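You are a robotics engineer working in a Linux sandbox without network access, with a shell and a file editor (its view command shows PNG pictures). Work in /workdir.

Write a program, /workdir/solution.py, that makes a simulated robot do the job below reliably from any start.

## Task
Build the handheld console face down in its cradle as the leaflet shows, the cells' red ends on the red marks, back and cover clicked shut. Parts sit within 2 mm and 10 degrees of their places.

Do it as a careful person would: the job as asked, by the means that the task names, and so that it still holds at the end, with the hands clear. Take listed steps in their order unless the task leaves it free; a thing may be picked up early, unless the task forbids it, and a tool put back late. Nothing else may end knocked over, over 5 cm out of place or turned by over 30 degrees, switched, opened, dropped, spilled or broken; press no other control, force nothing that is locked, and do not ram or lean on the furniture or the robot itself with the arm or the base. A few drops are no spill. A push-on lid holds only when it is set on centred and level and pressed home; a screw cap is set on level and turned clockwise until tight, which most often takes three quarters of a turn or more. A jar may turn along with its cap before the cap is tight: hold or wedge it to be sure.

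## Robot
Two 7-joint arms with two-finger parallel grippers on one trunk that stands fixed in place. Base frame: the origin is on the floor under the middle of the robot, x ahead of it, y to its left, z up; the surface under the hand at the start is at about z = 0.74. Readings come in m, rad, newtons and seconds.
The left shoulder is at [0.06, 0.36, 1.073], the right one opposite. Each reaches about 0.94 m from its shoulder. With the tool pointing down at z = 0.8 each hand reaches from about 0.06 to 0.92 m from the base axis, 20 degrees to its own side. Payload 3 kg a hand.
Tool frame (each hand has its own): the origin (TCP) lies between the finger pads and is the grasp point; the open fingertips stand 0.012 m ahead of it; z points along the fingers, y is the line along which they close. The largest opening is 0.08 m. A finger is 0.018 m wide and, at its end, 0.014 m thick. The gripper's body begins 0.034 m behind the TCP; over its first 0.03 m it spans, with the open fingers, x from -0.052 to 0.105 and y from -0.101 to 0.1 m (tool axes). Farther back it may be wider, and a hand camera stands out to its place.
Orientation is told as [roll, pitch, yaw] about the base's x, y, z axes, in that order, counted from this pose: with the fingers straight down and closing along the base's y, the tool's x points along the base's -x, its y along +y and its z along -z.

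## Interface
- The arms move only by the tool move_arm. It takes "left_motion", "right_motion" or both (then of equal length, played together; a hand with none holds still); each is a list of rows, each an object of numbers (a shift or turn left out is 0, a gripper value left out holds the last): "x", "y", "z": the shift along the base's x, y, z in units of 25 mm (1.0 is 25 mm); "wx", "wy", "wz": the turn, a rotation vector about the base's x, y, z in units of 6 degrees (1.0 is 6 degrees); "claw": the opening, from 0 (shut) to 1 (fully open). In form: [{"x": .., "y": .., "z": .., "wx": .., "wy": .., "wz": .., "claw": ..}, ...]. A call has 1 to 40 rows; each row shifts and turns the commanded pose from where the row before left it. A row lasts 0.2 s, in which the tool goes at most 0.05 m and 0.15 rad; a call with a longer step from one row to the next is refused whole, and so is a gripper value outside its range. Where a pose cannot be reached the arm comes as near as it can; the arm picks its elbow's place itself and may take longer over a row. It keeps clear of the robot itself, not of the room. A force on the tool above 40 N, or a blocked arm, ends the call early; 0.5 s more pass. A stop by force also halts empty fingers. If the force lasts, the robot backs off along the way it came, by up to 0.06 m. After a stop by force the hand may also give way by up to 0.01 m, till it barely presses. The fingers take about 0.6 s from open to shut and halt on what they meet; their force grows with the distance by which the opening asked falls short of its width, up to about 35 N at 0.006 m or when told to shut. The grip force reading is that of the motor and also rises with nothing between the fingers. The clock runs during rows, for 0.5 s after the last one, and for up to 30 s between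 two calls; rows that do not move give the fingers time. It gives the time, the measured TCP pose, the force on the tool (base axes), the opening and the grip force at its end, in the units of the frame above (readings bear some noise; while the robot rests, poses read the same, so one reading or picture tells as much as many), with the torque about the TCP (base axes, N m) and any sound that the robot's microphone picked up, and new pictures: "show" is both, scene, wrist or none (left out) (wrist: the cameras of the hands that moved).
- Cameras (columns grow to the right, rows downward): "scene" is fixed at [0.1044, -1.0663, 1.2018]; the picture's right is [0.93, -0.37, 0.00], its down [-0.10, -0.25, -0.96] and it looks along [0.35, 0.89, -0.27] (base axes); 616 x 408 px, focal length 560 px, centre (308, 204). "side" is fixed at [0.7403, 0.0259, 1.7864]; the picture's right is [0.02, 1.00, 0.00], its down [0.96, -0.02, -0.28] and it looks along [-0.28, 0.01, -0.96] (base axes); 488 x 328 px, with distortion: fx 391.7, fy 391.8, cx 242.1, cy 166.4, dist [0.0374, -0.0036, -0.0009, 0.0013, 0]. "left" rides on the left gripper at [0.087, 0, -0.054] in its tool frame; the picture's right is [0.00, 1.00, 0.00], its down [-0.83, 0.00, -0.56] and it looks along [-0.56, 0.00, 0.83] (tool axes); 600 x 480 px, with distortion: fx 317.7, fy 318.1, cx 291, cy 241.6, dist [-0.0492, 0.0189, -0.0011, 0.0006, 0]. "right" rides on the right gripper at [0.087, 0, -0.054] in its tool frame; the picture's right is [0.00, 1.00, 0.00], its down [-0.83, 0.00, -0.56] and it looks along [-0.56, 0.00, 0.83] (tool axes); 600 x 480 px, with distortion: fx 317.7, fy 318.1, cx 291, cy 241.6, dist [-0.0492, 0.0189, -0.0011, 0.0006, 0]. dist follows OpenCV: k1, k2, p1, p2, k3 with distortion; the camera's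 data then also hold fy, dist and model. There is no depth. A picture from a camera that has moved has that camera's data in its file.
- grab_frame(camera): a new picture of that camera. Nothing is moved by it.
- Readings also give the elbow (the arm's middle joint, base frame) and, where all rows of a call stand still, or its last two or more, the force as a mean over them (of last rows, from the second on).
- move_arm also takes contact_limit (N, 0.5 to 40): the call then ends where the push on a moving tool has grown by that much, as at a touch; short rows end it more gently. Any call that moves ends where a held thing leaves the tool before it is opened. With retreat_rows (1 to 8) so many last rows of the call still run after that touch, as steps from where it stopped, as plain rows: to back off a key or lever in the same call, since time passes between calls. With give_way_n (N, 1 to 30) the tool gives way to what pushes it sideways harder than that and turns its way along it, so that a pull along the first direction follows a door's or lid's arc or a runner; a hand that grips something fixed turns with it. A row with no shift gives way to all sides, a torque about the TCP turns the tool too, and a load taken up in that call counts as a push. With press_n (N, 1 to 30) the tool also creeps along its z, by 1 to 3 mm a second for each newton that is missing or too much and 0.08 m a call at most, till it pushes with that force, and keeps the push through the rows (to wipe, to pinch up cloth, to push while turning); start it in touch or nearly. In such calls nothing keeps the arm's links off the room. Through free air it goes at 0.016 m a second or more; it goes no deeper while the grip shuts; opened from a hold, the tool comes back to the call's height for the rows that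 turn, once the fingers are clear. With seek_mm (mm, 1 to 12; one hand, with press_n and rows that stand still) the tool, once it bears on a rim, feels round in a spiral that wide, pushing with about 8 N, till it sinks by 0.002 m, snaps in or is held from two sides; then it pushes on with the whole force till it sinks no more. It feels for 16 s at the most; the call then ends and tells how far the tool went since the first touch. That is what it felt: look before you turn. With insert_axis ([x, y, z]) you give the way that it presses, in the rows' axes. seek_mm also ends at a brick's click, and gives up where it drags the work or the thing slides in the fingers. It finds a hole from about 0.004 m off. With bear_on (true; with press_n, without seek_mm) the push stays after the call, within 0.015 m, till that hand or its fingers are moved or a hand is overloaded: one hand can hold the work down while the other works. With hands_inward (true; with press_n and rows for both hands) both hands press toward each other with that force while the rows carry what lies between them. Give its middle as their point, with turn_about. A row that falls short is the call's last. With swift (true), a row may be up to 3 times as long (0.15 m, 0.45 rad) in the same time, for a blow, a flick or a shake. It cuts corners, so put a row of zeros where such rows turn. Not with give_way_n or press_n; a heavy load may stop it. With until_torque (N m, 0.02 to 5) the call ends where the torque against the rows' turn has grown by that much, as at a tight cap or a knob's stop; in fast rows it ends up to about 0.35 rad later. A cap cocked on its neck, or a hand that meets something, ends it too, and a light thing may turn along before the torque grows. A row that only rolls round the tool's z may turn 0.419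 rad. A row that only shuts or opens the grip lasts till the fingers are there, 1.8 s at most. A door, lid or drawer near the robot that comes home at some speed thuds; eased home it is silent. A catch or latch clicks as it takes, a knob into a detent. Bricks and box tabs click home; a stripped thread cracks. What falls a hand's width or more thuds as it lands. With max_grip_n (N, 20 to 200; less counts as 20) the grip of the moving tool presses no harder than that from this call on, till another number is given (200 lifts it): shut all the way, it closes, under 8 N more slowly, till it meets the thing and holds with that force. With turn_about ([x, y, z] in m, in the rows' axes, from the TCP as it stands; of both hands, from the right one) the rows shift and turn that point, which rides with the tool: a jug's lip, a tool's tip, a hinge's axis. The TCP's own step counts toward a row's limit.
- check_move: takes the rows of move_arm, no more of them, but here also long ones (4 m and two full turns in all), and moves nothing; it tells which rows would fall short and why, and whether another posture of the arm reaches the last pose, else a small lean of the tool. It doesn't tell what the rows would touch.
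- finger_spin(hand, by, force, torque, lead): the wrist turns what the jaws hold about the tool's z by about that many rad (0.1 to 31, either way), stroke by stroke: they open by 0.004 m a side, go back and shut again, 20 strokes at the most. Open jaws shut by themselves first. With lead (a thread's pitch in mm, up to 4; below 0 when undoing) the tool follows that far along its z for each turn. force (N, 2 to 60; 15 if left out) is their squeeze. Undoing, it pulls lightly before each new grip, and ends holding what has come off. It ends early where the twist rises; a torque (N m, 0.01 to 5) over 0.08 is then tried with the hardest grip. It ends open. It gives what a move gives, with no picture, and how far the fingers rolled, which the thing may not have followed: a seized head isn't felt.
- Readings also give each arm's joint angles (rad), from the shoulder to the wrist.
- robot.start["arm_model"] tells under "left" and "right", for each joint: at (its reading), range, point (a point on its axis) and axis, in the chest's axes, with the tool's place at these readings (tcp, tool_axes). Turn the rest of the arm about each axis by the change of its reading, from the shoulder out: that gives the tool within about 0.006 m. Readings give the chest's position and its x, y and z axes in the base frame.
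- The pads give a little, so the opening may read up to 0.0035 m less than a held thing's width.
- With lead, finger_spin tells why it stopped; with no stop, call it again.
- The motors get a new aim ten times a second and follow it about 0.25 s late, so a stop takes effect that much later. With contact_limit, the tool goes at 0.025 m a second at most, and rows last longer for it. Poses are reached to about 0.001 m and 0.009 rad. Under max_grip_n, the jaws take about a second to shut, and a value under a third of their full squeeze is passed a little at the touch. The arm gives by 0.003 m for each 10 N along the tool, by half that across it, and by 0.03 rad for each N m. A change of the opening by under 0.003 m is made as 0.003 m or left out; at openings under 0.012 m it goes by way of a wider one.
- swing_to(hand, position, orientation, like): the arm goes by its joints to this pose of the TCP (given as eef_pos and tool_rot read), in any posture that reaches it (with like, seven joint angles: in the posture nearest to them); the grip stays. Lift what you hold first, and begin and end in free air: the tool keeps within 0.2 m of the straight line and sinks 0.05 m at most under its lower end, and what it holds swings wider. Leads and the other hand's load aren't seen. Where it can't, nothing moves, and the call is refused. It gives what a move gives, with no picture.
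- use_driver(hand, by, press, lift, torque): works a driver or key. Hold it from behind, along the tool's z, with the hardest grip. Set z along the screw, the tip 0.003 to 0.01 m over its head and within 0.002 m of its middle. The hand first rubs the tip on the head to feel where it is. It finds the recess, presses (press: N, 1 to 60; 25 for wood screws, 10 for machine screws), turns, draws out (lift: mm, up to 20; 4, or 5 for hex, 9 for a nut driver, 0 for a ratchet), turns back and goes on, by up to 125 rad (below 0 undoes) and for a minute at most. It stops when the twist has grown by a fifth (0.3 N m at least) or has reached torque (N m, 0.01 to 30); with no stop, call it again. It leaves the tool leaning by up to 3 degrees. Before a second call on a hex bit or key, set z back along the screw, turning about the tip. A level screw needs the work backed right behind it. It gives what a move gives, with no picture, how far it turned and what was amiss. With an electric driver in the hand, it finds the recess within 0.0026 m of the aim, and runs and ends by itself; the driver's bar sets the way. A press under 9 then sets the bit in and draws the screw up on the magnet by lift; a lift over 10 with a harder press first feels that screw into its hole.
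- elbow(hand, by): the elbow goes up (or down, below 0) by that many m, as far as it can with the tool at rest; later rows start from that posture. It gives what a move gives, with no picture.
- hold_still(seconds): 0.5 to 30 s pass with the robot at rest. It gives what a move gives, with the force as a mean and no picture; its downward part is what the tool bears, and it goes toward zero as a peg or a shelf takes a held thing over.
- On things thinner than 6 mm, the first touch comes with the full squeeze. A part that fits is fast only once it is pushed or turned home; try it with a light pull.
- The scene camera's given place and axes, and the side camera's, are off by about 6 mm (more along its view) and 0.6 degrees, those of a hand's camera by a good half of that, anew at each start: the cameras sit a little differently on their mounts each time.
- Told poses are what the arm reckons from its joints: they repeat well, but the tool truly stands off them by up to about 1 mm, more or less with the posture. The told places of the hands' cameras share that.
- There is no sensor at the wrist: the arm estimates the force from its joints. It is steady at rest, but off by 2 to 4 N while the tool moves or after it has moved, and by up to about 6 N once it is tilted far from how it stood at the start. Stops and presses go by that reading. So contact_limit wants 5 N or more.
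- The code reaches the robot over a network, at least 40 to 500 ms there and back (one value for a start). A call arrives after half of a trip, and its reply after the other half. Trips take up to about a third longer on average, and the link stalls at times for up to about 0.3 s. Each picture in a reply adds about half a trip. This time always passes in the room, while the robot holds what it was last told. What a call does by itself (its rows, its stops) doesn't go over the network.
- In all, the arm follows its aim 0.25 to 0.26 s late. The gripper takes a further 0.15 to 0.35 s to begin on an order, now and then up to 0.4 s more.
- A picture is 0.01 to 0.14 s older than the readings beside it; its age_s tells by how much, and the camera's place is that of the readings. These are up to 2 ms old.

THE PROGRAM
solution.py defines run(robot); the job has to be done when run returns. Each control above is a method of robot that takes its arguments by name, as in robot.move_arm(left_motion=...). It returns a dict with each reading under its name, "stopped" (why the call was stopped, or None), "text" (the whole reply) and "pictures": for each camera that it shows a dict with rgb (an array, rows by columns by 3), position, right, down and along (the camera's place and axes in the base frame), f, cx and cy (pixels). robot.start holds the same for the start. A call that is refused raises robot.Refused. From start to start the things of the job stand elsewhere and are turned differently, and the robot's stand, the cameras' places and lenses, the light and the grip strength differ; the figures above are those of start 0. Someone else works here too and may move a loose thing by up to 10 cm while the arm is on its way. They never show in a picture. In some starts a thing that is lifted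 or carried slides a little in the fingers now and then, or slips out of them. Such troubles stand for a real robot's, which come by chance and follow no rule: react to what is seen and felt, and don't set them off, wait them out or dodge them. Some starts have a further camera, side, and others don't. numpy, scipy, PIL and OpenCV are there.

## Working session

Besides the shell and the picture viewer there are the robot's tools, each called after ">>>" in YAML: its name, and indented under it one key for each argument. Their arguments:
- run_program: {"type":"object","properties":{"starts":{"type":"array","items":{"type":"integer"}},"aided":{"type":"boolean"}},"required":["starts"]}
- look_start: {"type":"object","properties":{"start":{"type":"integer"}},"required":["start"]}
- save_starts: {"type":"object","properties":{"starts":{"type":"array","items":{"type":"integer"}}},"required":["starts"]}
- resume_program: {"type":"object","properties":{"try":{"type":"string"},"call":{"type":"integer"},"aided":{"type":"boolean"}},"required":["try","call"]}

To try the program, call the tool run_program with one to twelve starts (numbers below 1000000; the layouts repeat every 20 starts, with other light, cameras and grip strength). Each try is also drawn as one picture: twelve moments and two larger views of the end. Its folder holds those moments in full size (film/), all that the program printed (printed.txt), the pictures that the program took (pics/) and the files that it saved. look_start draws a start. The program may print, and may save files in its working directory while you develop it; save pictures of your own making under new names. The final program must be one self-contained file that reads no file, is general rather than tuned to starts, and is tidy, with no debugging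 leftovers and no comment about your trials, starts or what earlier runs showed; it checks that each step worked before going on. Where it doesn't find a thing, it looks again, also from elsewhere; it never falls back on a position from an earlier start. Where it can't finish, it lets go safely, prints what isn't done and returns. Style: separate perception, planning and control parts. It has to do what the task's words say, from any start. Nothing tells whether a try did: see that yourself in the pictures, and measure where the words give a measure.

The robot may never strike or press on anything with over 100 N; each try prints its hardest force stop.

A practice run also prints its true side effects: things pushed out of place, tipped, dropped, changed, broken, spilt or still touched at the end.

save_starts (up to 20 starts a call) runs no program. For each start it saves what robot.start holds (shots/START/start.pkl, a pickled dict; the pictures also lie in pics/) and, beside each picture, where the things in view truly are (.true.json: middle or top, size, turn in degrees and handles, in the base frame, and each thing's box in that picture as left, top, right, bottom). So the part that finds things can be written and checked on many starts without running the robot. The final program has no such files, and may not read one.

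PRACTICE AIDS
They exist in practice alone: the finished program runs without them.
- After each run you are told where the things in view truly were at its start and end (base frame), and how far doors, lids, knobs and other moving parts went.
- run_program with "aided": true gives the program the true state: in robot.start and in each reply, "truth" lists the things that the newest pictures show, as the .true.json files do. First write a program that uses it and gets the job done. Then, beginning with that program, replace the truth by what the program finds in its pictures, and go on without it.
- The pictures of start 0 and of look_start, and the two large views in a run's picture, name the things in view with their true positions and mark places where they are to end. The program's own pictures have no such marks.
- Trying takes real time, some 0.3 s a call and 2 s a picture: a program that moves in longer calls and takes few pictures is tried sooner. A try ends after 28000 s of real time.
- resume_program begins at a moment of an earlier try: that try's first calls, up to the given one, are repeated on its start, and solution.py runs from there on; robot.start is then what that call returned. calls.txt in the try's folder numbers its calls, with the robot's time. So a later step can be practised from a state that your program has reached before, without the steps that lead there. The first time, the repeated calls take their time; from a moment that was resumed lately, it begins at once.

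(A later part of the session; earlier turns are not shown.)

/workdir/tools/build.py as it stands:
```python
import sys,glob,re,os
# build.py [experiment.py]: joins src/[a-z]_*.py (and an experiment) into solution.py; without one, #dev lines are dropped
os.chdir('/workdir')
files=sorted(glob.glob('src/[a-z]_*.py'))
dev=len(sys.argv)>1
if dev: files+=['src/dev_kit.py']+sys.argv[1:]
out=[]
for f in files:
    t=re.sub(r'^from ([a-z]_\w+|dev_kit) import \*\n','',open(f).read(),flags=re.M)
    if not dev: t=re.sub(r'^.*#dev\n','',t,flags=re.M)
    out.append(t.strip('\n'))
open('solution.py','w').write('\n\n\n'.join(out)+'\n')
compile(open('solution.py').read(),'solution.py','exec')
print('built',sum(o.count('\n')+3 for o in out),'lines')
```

```bash
cd /workdir; cat tools/mont.py; ls runs/048_start121/pics | wc -l; ls runs/048_start121/pics | head -8; cat runs/048_start121/pics/$(ls runs/048_start121/pics | grep json | sed -n 10p); awk '{print $4}' runs/048_start121/calls.txt | sort | uniq -c; for s in $(seq 117 128); do echo $s $(ls runs/048_start$s/pics/*.png | wc -l) $(grep -c check_move runs/048_start$s/calls.txt); done
```

```text
# mont.py RUN [a:b] [cols]: thumbnails of a try's pictures -> view/mont.png
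import sys,glob,json,os,numpy as np,cv2
d=glob.glob('/workdir/runs/'+sys.argv[1])[0]
a,b=map(int,sys.argv[2].split(':')) if len(sys.argv)>2 else (1,9999)
cols=int(sys.argv[3]) if len(sys.argv)>3 else 18
fs=[f for f in sorted(glob.glob(d+'/pics/*.png')) if a<=int(os.path.basename(f).split('_')[0])<=b]
w=1800//cols; h=w*4//5
M=np.zeros(((len(fs)+cols-1)//cols*h,cols*w,3),np.uint8)
for k,f in enumerate(fs):
    im=cv2.resize(cv2.imread(f),(w,h),interpolation=cv2.INTER_AREA); im=np.clip(255*(im/230.)**0.7,0,255).astype(np.uint8)
    n=os.path.basename(f)[:5].replace('_','')
    cv2.putText(im,n,(2,11),0,0.4,(255,255,255),3); cv2.putText(im,n,(2,11),0,0.4,(0,0,200),1)
    M[k//cols*h:k//cols*h+h,k%cols*w:k%cols*w+w]=im
cv2.imwrite('/workdir/view/mont.png',M); print(len(fs),M.shape)
602
000_left.json
000_left.png
000_right.json
000_right.png
000_scene.json
000_scene.png
000_side.json
000_side.png
{"position": [0.5661, -0.0622, 0.8944], "right": [0.0046, 1.0, -0.0023], "down": [0.7404, -0.0019, 0.6722], "along": [0.6722, -0.0048, -0.7404], "f": 317.7, "cx": 291.0, "cy": 241.6, "fy": 318.1, "dist": [-0.0492, 0.0189, -0.0011, 0.0006, 0], "model": "radial", "age_s": 0.036}     23 check_move
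    583 move_arm
117 244 16
118 287 22
119 254 18
120 243 16
121 301 23
122 282 21
123 288 22
124 249 17
125 274 20
126 295 21
127 274 17
128 296 23
```

```bash
cd /workdir; python3 tools/mont.py 048_start121 1:9999 20; cat runs/048_start121/calls.txt | awk '{printf "%s:%s%s ", $1,$2,($4=="check_move"?"C":"")}' | fold -w 220
```

```text
297 (1080, 1800, 3)
1:3.2 2:5.8 3:9.0 4:15.1 5:18.5 6:23.8 7:26.5 8:29.4 9:38.6 10:41.0 11:43.0 12:47.7 13:49.7 14:52.3 15:56.1 16:57.7 17:59.3 18:62.7 19:67.8 20:73.9 21:77.2 22:79.9 23:83.2 24:86.1 25:95.2 26:97.6 27:100.3 28:106.6 29:108
.6 30:111.2 31:114.8 32:116.4 33:118.0 34:119.8 35:122.3 36:126.6 37:128.7 38:130.9 39:135.3 40:138.5 41:142.0 42:144.5 43:146.7 44:148.9 45:151.4 46:154.8 47:156.5C 48:161.6 49:163.1 50:167.3 51:168.9 52:170.7 53:171.7 
54:172.9 55:174.7 56:176.2 57:180.9 58:182.2 59:183.4 60:184.6 61:185.8 62:187.0 63:188.2 64:189.3 65:190.2 66:191.6 67:193.2 68:194.6 69:197.2 70:199.6 71:202.9 72:206.8 73:210.8 74:214.2 75:215.9C 76:219.0 77:220.5 78:
222.9 79:224.4 80:226.1 81:229.3 82:230.5 83:232.5 84:234.1 85:236.3 86:237.6 87:238.8 88:240.0 89:241.2 90:242.4 91:243.6 92:244.8 93:246.0 94:247.2 95:248.3 96:249.5 97:250.7 98:251.5 99:253.4 100:254.8 101:258.2 102:2
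60.6 103:264.0 104:268.9 105:271.5 106:274.9 107:277.4C 108:281.9 109:283.4 110:287.3 111:288.8 112:290.6 113:292.3 114:294.3 115:295.9 116:300.2 117:301.5 118:302.7 119:303.9 120:305.1 121:306.2 122:307.4 123:308.8 124:
310.0 125:310.8 126:312.5 127:313.9 128:316.2 129:318.3 130:321.6 131:326.1 132:331.4 133:334.8 134:341.0 135:341.1C 136:345.8 137:347.9 138:349.3 139:351.1 140:354.3 141:356.1 142:357.6 143:361.5 144:363.4 145:364.8 146
:366.2 147:369.3 148:371.9 149:375.3 150:379.2C 151:381.2 152:382.7 153:387.9 154:389.4 155:391.1 156:392.1 157:393.9 158:395.5 159:401.8 160:403.1 161:404.3 162:405.6 163:406.8 164:408.0 165:409.2 166:410.4 167:411.6 16
8:412.8 169:414.0 170:414.8 171:416.7 172:418.1 173:419.5 174:422.6 175:424.7 176:428.0 177:436.4 178:438.6 179:440.2 180:451.4 181:451.4C 182:455.3 183:459.6 184:461.1 185:462.8 186:464.2 187:466.2 188:467.8 189:471.4 1
90:473.0 191:474.6 192:476.0 193:478.9 194:481.8 195:485.2 196:489.6C 197:492.1 198:493.6 199:499.0 200:500.5 201:502.2 202:503.2 203:504.9 204:506.1 205:507.3 206:509.3 207:510.9 208:517.4 209:518.7 210:519.5 211:522.0 
212:523.4 213:524.8 214:527.2 215:529.3 216:532.7 217:536.9 218:539.6 219:543.0 220:545.5C 221:547.3 222:548.9 223:552.2 224:553.7 225:555.4 226:558.2 227:559.4 228:561.4 229:563.0 230:566.7 231:568.0 232:569.2 233:570.4
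 234:571.2 235:572.7 236:574.1 237:576.6 238:578.8 239:582.1 240:588.9 241:592.0 242:596.6 243:603.1C 244:606.6 245:609.8 246:611.3 247:616.8 248:619.8 249:624.2 250:628.0 251:630.6 252:641.1C 253:644.7 254:650.0 255:651
.7 256:653.4 257:656.6 258:658.6 259:660.2 260:667.0 261:668.7 262:670.3 263:671.7 264:675.4 265:678.2 266:681.5 267:685.3C 268:687.8 269:691.9 270:693.4 271:695.1 272:696.5 273:698.5 274:700.1 275:709.0 276:709.8 277:71
1.4 278:713.0 279:714.4 280:716.4 281:719.2 282:722.6 283:729.4 284:729.5C 285:734.5 286:739.3 287:743.8 288:745.3 289:747.0 290:749.0 291:750.8 292:752.4 293:758.7 294:760.3 295:761.9 296:763.3 297:766.1 298:768.8 299:7
72.2 300:775.6C 301:779.1 302:781.3 303:783.0 304:784.8 305:786.2 306:788.1 307:789.7 308:794.6 309:796.3 310:797.7 311:799.0 312:802.8 313:805.6 314:809.0 315:815.1 316:815.2C 317:819.3 318:822.5 319:824.0 320:825.8 321
:827.4 322:828.6 323:830.4 324:832.0 325:838.5 326:840.1 327:841.7 328:843.1 329:845.2 330:848.0 331:851.4 332:853.5C 333:855.9 334:857.4 335:859.9 336:861.4 337:863.2 338:864.2 339:866.0 340:867.6 341:870.3 342:871.5 34
3:872.3 344:874.0 345:875.4 346:878.2 347:880.4 348:883.7 349:889.9 350:892.4 351:895.8 352:897.6C 353:899.6 354:901.1 355:904.5 356:906.2 357:907.9 358:909.5 359:911.3 360:912.9 361:916.2 362:917.5 363:918.7 364:919.9 3
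65:921.1 366:922.3 367:923.5 368:924.3 369:925.8 370:927.2 371:930.5 372:932.6 373:936.0 374:940.6 375:943.5 376:947.0 377:949.1C 378:952.1 379:953.6 380:957.0 381:958.5 382:960.5 383:961.5 384:963.0 385:964.6 386:968.9 
387:970.2 388:971.4 389:972.6 390:973.8 391:975.0 392:976.2 393:977.4 394:978.6 395:979.4 396:980.9 397:982.3 398:985.2 399:987.3 400:990.6 401:994.8 402:997.4 403:1000.8 404:1003.4C 405:1007.9 406:1009.4 407:1011.8 408:
1013.3 409:1016.7 410:1017.7 411:1018.9 412:1020.5 413:1022.0 414:1024.8 415:1026.1 416:1027.2 417:1028.4 418:1029.6 419:1030.8 420:1032.0 421:1033.2 422:1034.0 423:1035.7 424:1037.1 425:1039.6 426:1041.7 427:1045.0 428:
1052.0 429:1055.0 430:1058.4 431:1065.7 432:1065.8C 433:1070.4 434:1071.9 435:1074.8 436:1076.3 437:1078.0 438:1081.2 439:1083.0 440:1084.6 441:1088.1 442:1089.4 443:1090.6 444:1091.8 445:1093.0 446:1094.2 447:1095.3 448
:1096.2 449:1098.0 450:1099.6 451:1101.0 452:1104.1 453:1106.2 454:1109.5 455:1115.4 456:1118.0 457:1121.4 458:1127.0C 459:1132.3 460:1133.6 461:1142.2 462:1143.7 463:1145.5 464:1146.9 465:1148.1 466:1149.3 467:1151.3 46
8:1152.9 469:1158.8 470:1160.1 471:1161.3 472:1162.5 473:1163.7 474:1164.5 475:1166.6 476:1168.3 477:1169.9 478:1171.3 479:1173.8 480:1176.9 481:1180.2 482:1185.2 483:1189.4 484:1191.0 485:1193.4 486:1195.0 487:1196.6 48
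8:1198.2 489:1199.8 490:1201.3 491:1205.0 492:1207.3 493:1210.6 494:1216.1 495:1219.1 496:1222.5 497:1223.9C 498:1227.7 499:1229.0 500:1235.3 501:1236.6 502:1238.3 503:1239.3 504:1241.3 505:1242.9 506:1251.8 507:1252.6 5
08:1253.9 509:1255.1 510:1256.3 511:1257.1 512:1258.8 513:1260.2 514:1263.9 515:1266.0 516:1269.4 517:1272.0 518:1276.4 519:1278.0 520:1280.2 521:1281.8 522:1283.4 523:1285.0 524:1286.6 525:1288.2 526:1289.8 527:1293.5 5
28:1295.6 529:1298.9 530:1302.8 531:1305.6 532:1309.1 533:1310.4C 534:1314.1 535:1315.4 536:1318.1 537:1319.4 538:1321.1 539:1322.1 540:1324.1 541:1325.7 542:1329.4 543:1330.7 544:1331.8 545:1333.0 546:1334.2 547:1335.4 
548:1336.2 549:1337.9 550:1339.3 551:1343.0 552:1345.1 553:1348.5 554:1351.0 555:1355.4 556:1357.0 557:1359.6 558:1361.2 559:1362.8 560:1364.3 561:1365.9 562:1367.5 563:1369.1 564:1370.7 565:1374.4 566:1376.5 567:1379.9 
568:1384.6 569:1387.2 570:1390.6 571:1393.2C 572:1396.5 573:1398.0 574:1401.5 575:1403.0 576:1404.8 577:1407.2 578:1409.2 579:1410.7 580:1415.5 581:1416.8 582:1418.0 583:1419.1 584:1420.3 585:1421.5 586:1422.7 587:1423.5
 588:1426.4 589:1427.6 590:1429.0 591:1432.9 592:1435.0 593:1438.3 594:1441.0 595:1445.4 596:1447.0 597:1449.2 598:1450.8 599:1452.4 600:1454.0 601:1455.5 602:1457.1 603:1460.8 604:1463.2 605:1466.5 606:1471.6 
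```

View /workdir/view/mont.png

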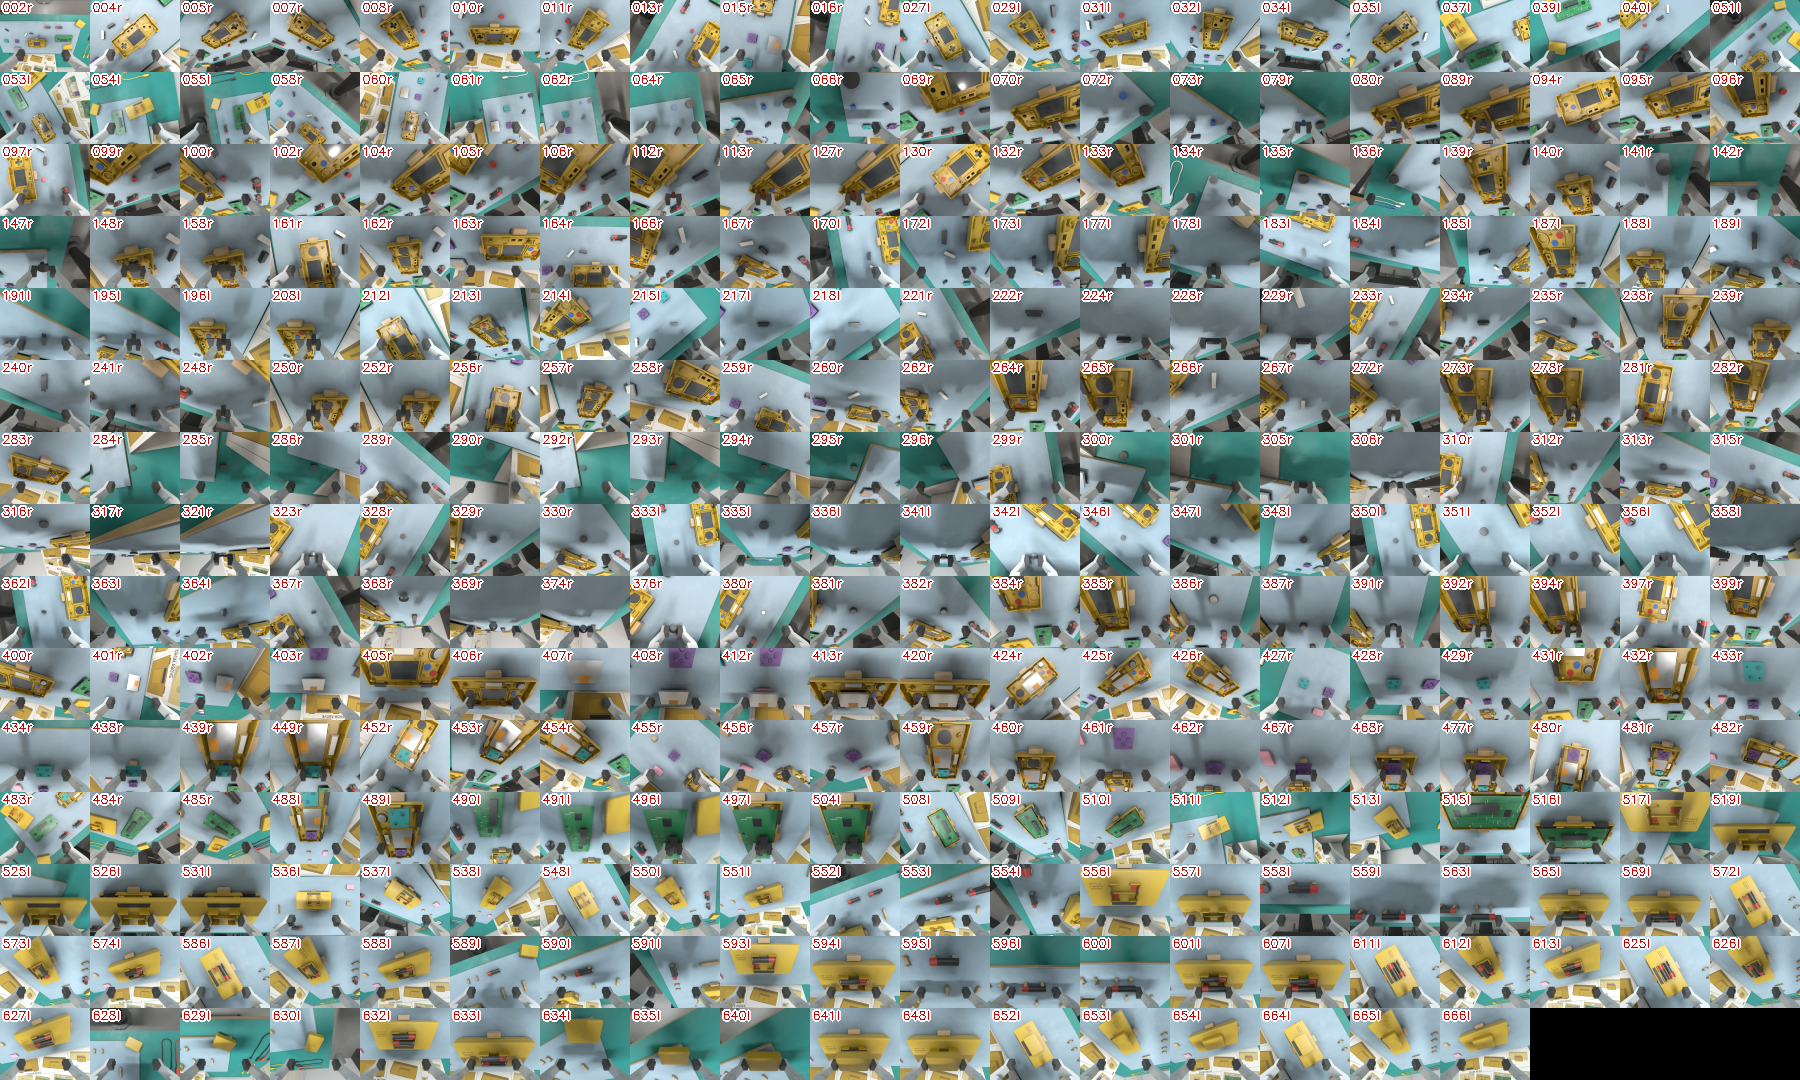

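```bash
cd /workdir; cat src/dev_kit.py; cat tools/mk.sh tools/lq.sh; ls exp; grep -n "#dev" src/*.py | cut -c1-210
```

```text
from i_job import *
import pickle
np.set_printoptions(precision=2,suppress=True,linewidth=170)
def tw(a,b): return (twist_between(a,b)*[1,1,1,57.3,57.3,57.3]).round(2)
def said(r): return [l for l in r['text'].split('\n') if not any(l.startswith(p) for p in('left','right','chest','t:'))]
def rep(arm,tag,origin=np.zeros(3)):
    print(tag,'t',arm.reply['t'],(arm.pose[:3,3]-origin).round(2),'F',arm.force.round(1),'w %.2f'%arm.opening,arm.reply[arm.side+'_gripper_force'],arm.reply['stopped'] or '',said(arm.reply) or '')
def truth(robot,name): return [t for t in robot.start['truth'] if t['name']==name]
def draw(view,items,P=None,half=None,size=400,gamma=0.65,blockers=()):
    if P is None: k=size/600; M=np.array([[k,0,0],[0,k,0.]]); sh=(size,int(size*.8))
    else:
        P=np.array(P,float); uv=view.project(P); d=(P-view.eye)@view.pose[:3,2]; k=size/(2*half*view.focal[0]/d); M=np.array([[k,0,size/2-k*uv[0]],[0,k,size/2-k*uv[1]]]); sh=(size,size)
    im=cv2.warpAffine(view.rgb[:,:,::-1].copy(),M,sh,flags=cv2.INTER_CUBIC); im=np.clip(255*(im/230.)**gamma,0,255).astype(np.uint8)
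    for shape,pose in items:
        p,t=view.edges_of(shape,pose,blockers); q=view.project(carry(pose,p))@M[:,:2].T+M[:,2]
        for u in q: cv2.circle(im,tuple(int(round(a*8)) for a in u),5,(255,0,255),-1,cv2.LINE_AA,3)
    return im
def label(im,text):
    cv2.putText(im,str(text),(3,14),0,0.45,(255,255,255),3); cv2.putText(im,str(text),(3,14),0,0.45,(0,0,200),1); return im
def grid(ims,cols,name):
    h=max(i.shape[0] for i in ims); w=max(i.shape[1] for i in ims)
    M=np.zeros(((len(ims)+cols-1)//cols*h,cols*w,3),np.uint8)
    for k,i in enumerate(ims): M[k//cols*h:k//cols*h+i.shape[0],k%cols*w:k%cols*w+i.shape[1]]=i
    cv2.imwrite(name if '.' in name else '/workdir/view/'+name+'.png',M)
def pack(v): return dict(rgb=v.rgb,hand=v.hand,opening=v.opening,f=v.focal[0],fy=v.focal[1],cx=v.centre[0],cy=v.centre[1],dist=v.distortion)
def unpack(d,mount=LENS,mat=None): return View(d,d['hand'],d['opening'],mount,mat)

TINT=dict(mat=(200,170,140),table=(90,130,0),grey=(128,128,128),teal=(255,255,0),blue=(255,0,0),purple=(200,0,160),red=(0,0,255),yellow=(0,220,240),tan=(110,160,200),orange=(0,120,255),green=(0,255,0),black=(0,0,0),white=(255,255,255))
def tinted(v):
    import copy; w=copy.copy(v); w.rgb=np.array([TINT[c][::-1] for c in COLOURS],np.uint8)[v.labels]; return w


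DEV=dict(log=[],keep=[],calls=0,truth=[],t=0,start=None)
def log(*a):
    s='%6.1f '%DEV['t']+' '.join(str(x.round(2) if isinstance(x,np.ndarray) else x) for x in a); DEV['log'].append(s)
    open('log.txt','a').write(s+'\n')
def heard(arm,reply):
    DEV['t']=reply['t']; DEV['arm']=arm
    if 'truth' in reply: DEV['truth']=reply['truth']
    extra=[l for l in said(reply) if l.strip() and not l.startswith(('truth','pictures','stops so far'))] if 'text' in reply and reply is not arm.robot.start else []
    open('joints.txt','a').write('%.1f %s %s %s\n'%(reply['t'],arm.side,' '.join(map(str,arm.joints)),' '.join('%.0f'%x for x in (*arm.pose[:3,3],swing(arm.side,arm.pose),tilt_of(arm.pose@DOWN)))))
    if extra: log('     >>',' | '.join(extra)[:260])
def keep(tag,views=(),**k):
    open('keep.pkl','ab').write(pickle.dumps(dict(k,tag=tag,t=DEV['t'],views=[dict(pack(v),rgb=cv2.imencode('.png',v.rgb)[1],mount=inverse(v.hand)@v.pose,mat=v.mat_colour) for v in views],truth=DEV['truth'],bench=DEV.get('bench') and (DEV['bench'].shell,[p.name for p in DEV['bench'].seated],[(b.pose,b.half) for b in DEV['bench'].boxes],DEV['bench'].cradle))))
TRUE_NAME=dict(blue='round key',red='round key',cross='cross key',left='shoulder key',right='shoulder key',start='start key strip',loudspeaker='loudspeaker',screen='screen module',teal='rubber pad',purple='rubber pad',circuit='circuit board',back='back shell',near='penlight cell',far='penlight cell',cover='cell cover')
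def off_truth(part,pose):
    c=carry(pose,part.middle); T=[t for t in DEV['truth'] if t['name']==TRUE_NAME[part.name.split()[0]]]
    if not T: return ''
    t=min(T,key=lambda t:np.linalg.norm(1000*np.array(t['centre'])-c))
    return 'TRUE %s tilt %s'%((1000*np.array(t['centre'])-c).round(1),t.get('tilt'))
def dump(): import resource; log('peak MB',resource.getrusage(resource.RUSAGE_SELF).ru_maxrss//1024)
#!/bin/bash
# mk.sh [run_dir k [upto [exp]]]: dev build, whole or resumed at part k
cd /workdir
if [ -n "$1" ]; then
 d=$(ls -d runs/$1* | tail -1); echo "RESUME='/workdir/$d/state$2.pkl'; UPTO=${3:-15}" > exp/cfg.py
 python3 - <<P
import pickle
t=pickle.load(open('$d/state$2.pkl','rb'))['t']
print('$d',[l.strip() for l in open('$d/calls.txt') if abs(float(l.split()[1])-t)<0.15])
P
else echo "RESUME=None; UPTO=15" > exp/cfg.py; fi
python3 tools/build.py exp/cfg.py exp/j1.py $4
#!/bin/bash
# lq.sh RUN: only the log lines with something unusual
Q=1 python3 /workdir/tools/lg.py $1 | sed 's/ >> stopped in row [0-9]* (\(left\|right\) hand): contact/ c/g; s/ >> heard: snap/ snap/g; s/ | stopped in row [0-9]* (\(left\|right\) hand): contact//g; s/ >> stopped in row [0-9]* (\(left\|right\) hand): the held thing left the tool/ LEFT_TOOL/g; s/ \[peak MB [0-9]*\]//' | grep -vE "^[0-9.]+ [A-Z ]+:( seen\([^)]*\)| rest[LR] [0-9>]+ d[0-9.]+| SEAT[LR] [0-9>]+ d[0-9.]+| CHECK\([^)]*\)| SHELL\[[^]]*\]| REF\[[^]]*\]| c| snap| ok| settle13\([^)]*\)){1,9}$" | cut -c1-${2:-900}
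cfg.py
common.py
d1.py
drop.py
e1.py
e2.py
e3.py
e4.py
fs.py
fs1.py
fs2.py
j1.py
x1.py
x11.py
x12.py
src/e_find.py:120:        log('   shell', tw(self.cradle, pose @ inverse(seat)), '%.2f' % support)  #dev
src/g_control.py:47:        heard(self, reply)  #dev
src/g_control.py:97:        if not arrived: log('   SHORT', self.side, self.pose[:3, 3], tw(targets[-1], self.pose), round(swing(self.side, targets[-1])), self.reply[self.side + '_joint angles'])  #dev
src/g_control.py:110:        log('   UNWIND', self.joints)  #dev
src/g_control.py:114:        log('   to', self.joints, tw(pose, self.pose))  #dev
src/g_control.py:136:        log('   settle', count, miss, tw(target, self.pose)[3:], '%.1f' % (self.force[2] - free), 'BEARS' * (not close))  #dev
src/g_control.py:175:                log('  SETBACK', setback)  #dev
src/h_scout.py:29:                log('left off by', error)  #dev
src/h_scout.py:45:                log(side, 'shell', shell[:3, 3], round(yaw_of(shell), 2), 'support %.2f' % support, 'touch-vision %.2f' % error, tw(LENS, arm.mount))  #dev
src/h_scout.py:48:                log('   then', shell[:3, 3], tw(LENS, arm.mount))  #dev
src/h_scout.py:64:        log('   touch', round(height, 2), round(free, 1), arm.force)  #dev
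src/h_scout.py:98:        keep('survey', views=self.overview)  #dev
src/h_scout.py:132:                log('  nothing at', place - self.bench.cradle[:3, 3]); keep('nothing', part=part.name, near=near_console, place=place, views=[top] if top else [])  #dev
src/h_scout.py:156:            log('  lost from sight at', place - self.bench.cradle[:3, 3]); keep('lost', part=part.name, views=views, place=place, near=near_console)  #dev
src/h_scout.py:160:        log('  seen', self.crew.arm.side, carry(inverse(self.bench.shell), sighting.pose[:3, 3]).round(1), 'tilt %.0f doubt %.2f sup %.2f worth %.2f n%d' % (tilt_of(sighting.pose), spot.doubt
src/h_scout.py:183:        keep('check', part=part.name, views=views, pose=pose, shell=self.bench.shell); error = inverse(seat) @ pose  #dev
src/h_scout.py:184:        log('  CHECK', (carry(error, part.middle) - part.middle).round(2), tw(np.eye(4), error)[3:].round(1), '%.2f' % support, 'col %.2f' % colours_shown(views[0], part, pose), off_truth(par
src/i_job.py:78:                    log('  plan', 'SEAT' if transfer.seats else 'rescue' if rescue else 'restage', arm.side, 'w', round(transfer.hold.width, 1), 'open', round(transfer.opening, 1), 'lean %.0f>%.
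src/i_job.py:80:                log('  cannot follow', arm.side)  #dev
src/i_job.py:87:            keep('shell', part=part.name, views=views)  #dev
src/i_job.py:109:        before = pose  #dev
src/i_job.py:111:        log('   refined', tw(before, pose), '%.2f' % support); keep('pair', part=part.name, views=views, pose=pose, before=before)  #dev
src/i_job.py:119:        log('   gripped %.1f of %.1f' % (arm.opening, hold.width), arm.reply[arm.side + '_gripper_force'])  #dev
src/i_job.py:152:        log('   lifted', tw(held, seen), '%.2f' % support, '%.1f' % arm.opening); keep('lifted', part=self.part.name, views=[view], pose=view.hand @ seen, held=held)  #dev
src/i_job.py:159:        log('   hover', tw(first_seen, seen), '%.2f' % support, '%.1f' % self.crew.arm.opening); keep('hover', part=self.part.name, views=[view], pose=view.hand @ seen, held=held)  #dev
src/i_job.py:176:        log('   down', tw(hand, arm.pose), arm.force, 'entry %.1f drop %.1f' % (entry, drop))  #dev
src/i_job.py:208:        log('   touched', tw(hand, arm.pose)[:3], arm.force)  #dev
src/i_job.py:216:        log('   drawing', shift, arm.force)  #dev
src/i_job.py:218:        log('   drawn', arm.force)  #dev
src/i_job.py:227:                log('  plan DRAG', side, shift, 'lean %.0f' % tilt_of(hand @ DOWN))  #dev
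src/i_job.py:248:                log('   pressed %.1f' % push, tw(hand, arm.pose)[:3], arm.force)  #dev
src/i_job.py:262:        DEV['bench'] = crew.bench  #dev
src/i_job.py:265:            log(part.name.upper()); save_state(scout, len(seated))  #dev
```

```bash
cd /workdir; bash tools/mk.sh
```

```text
built 2267 lines
```

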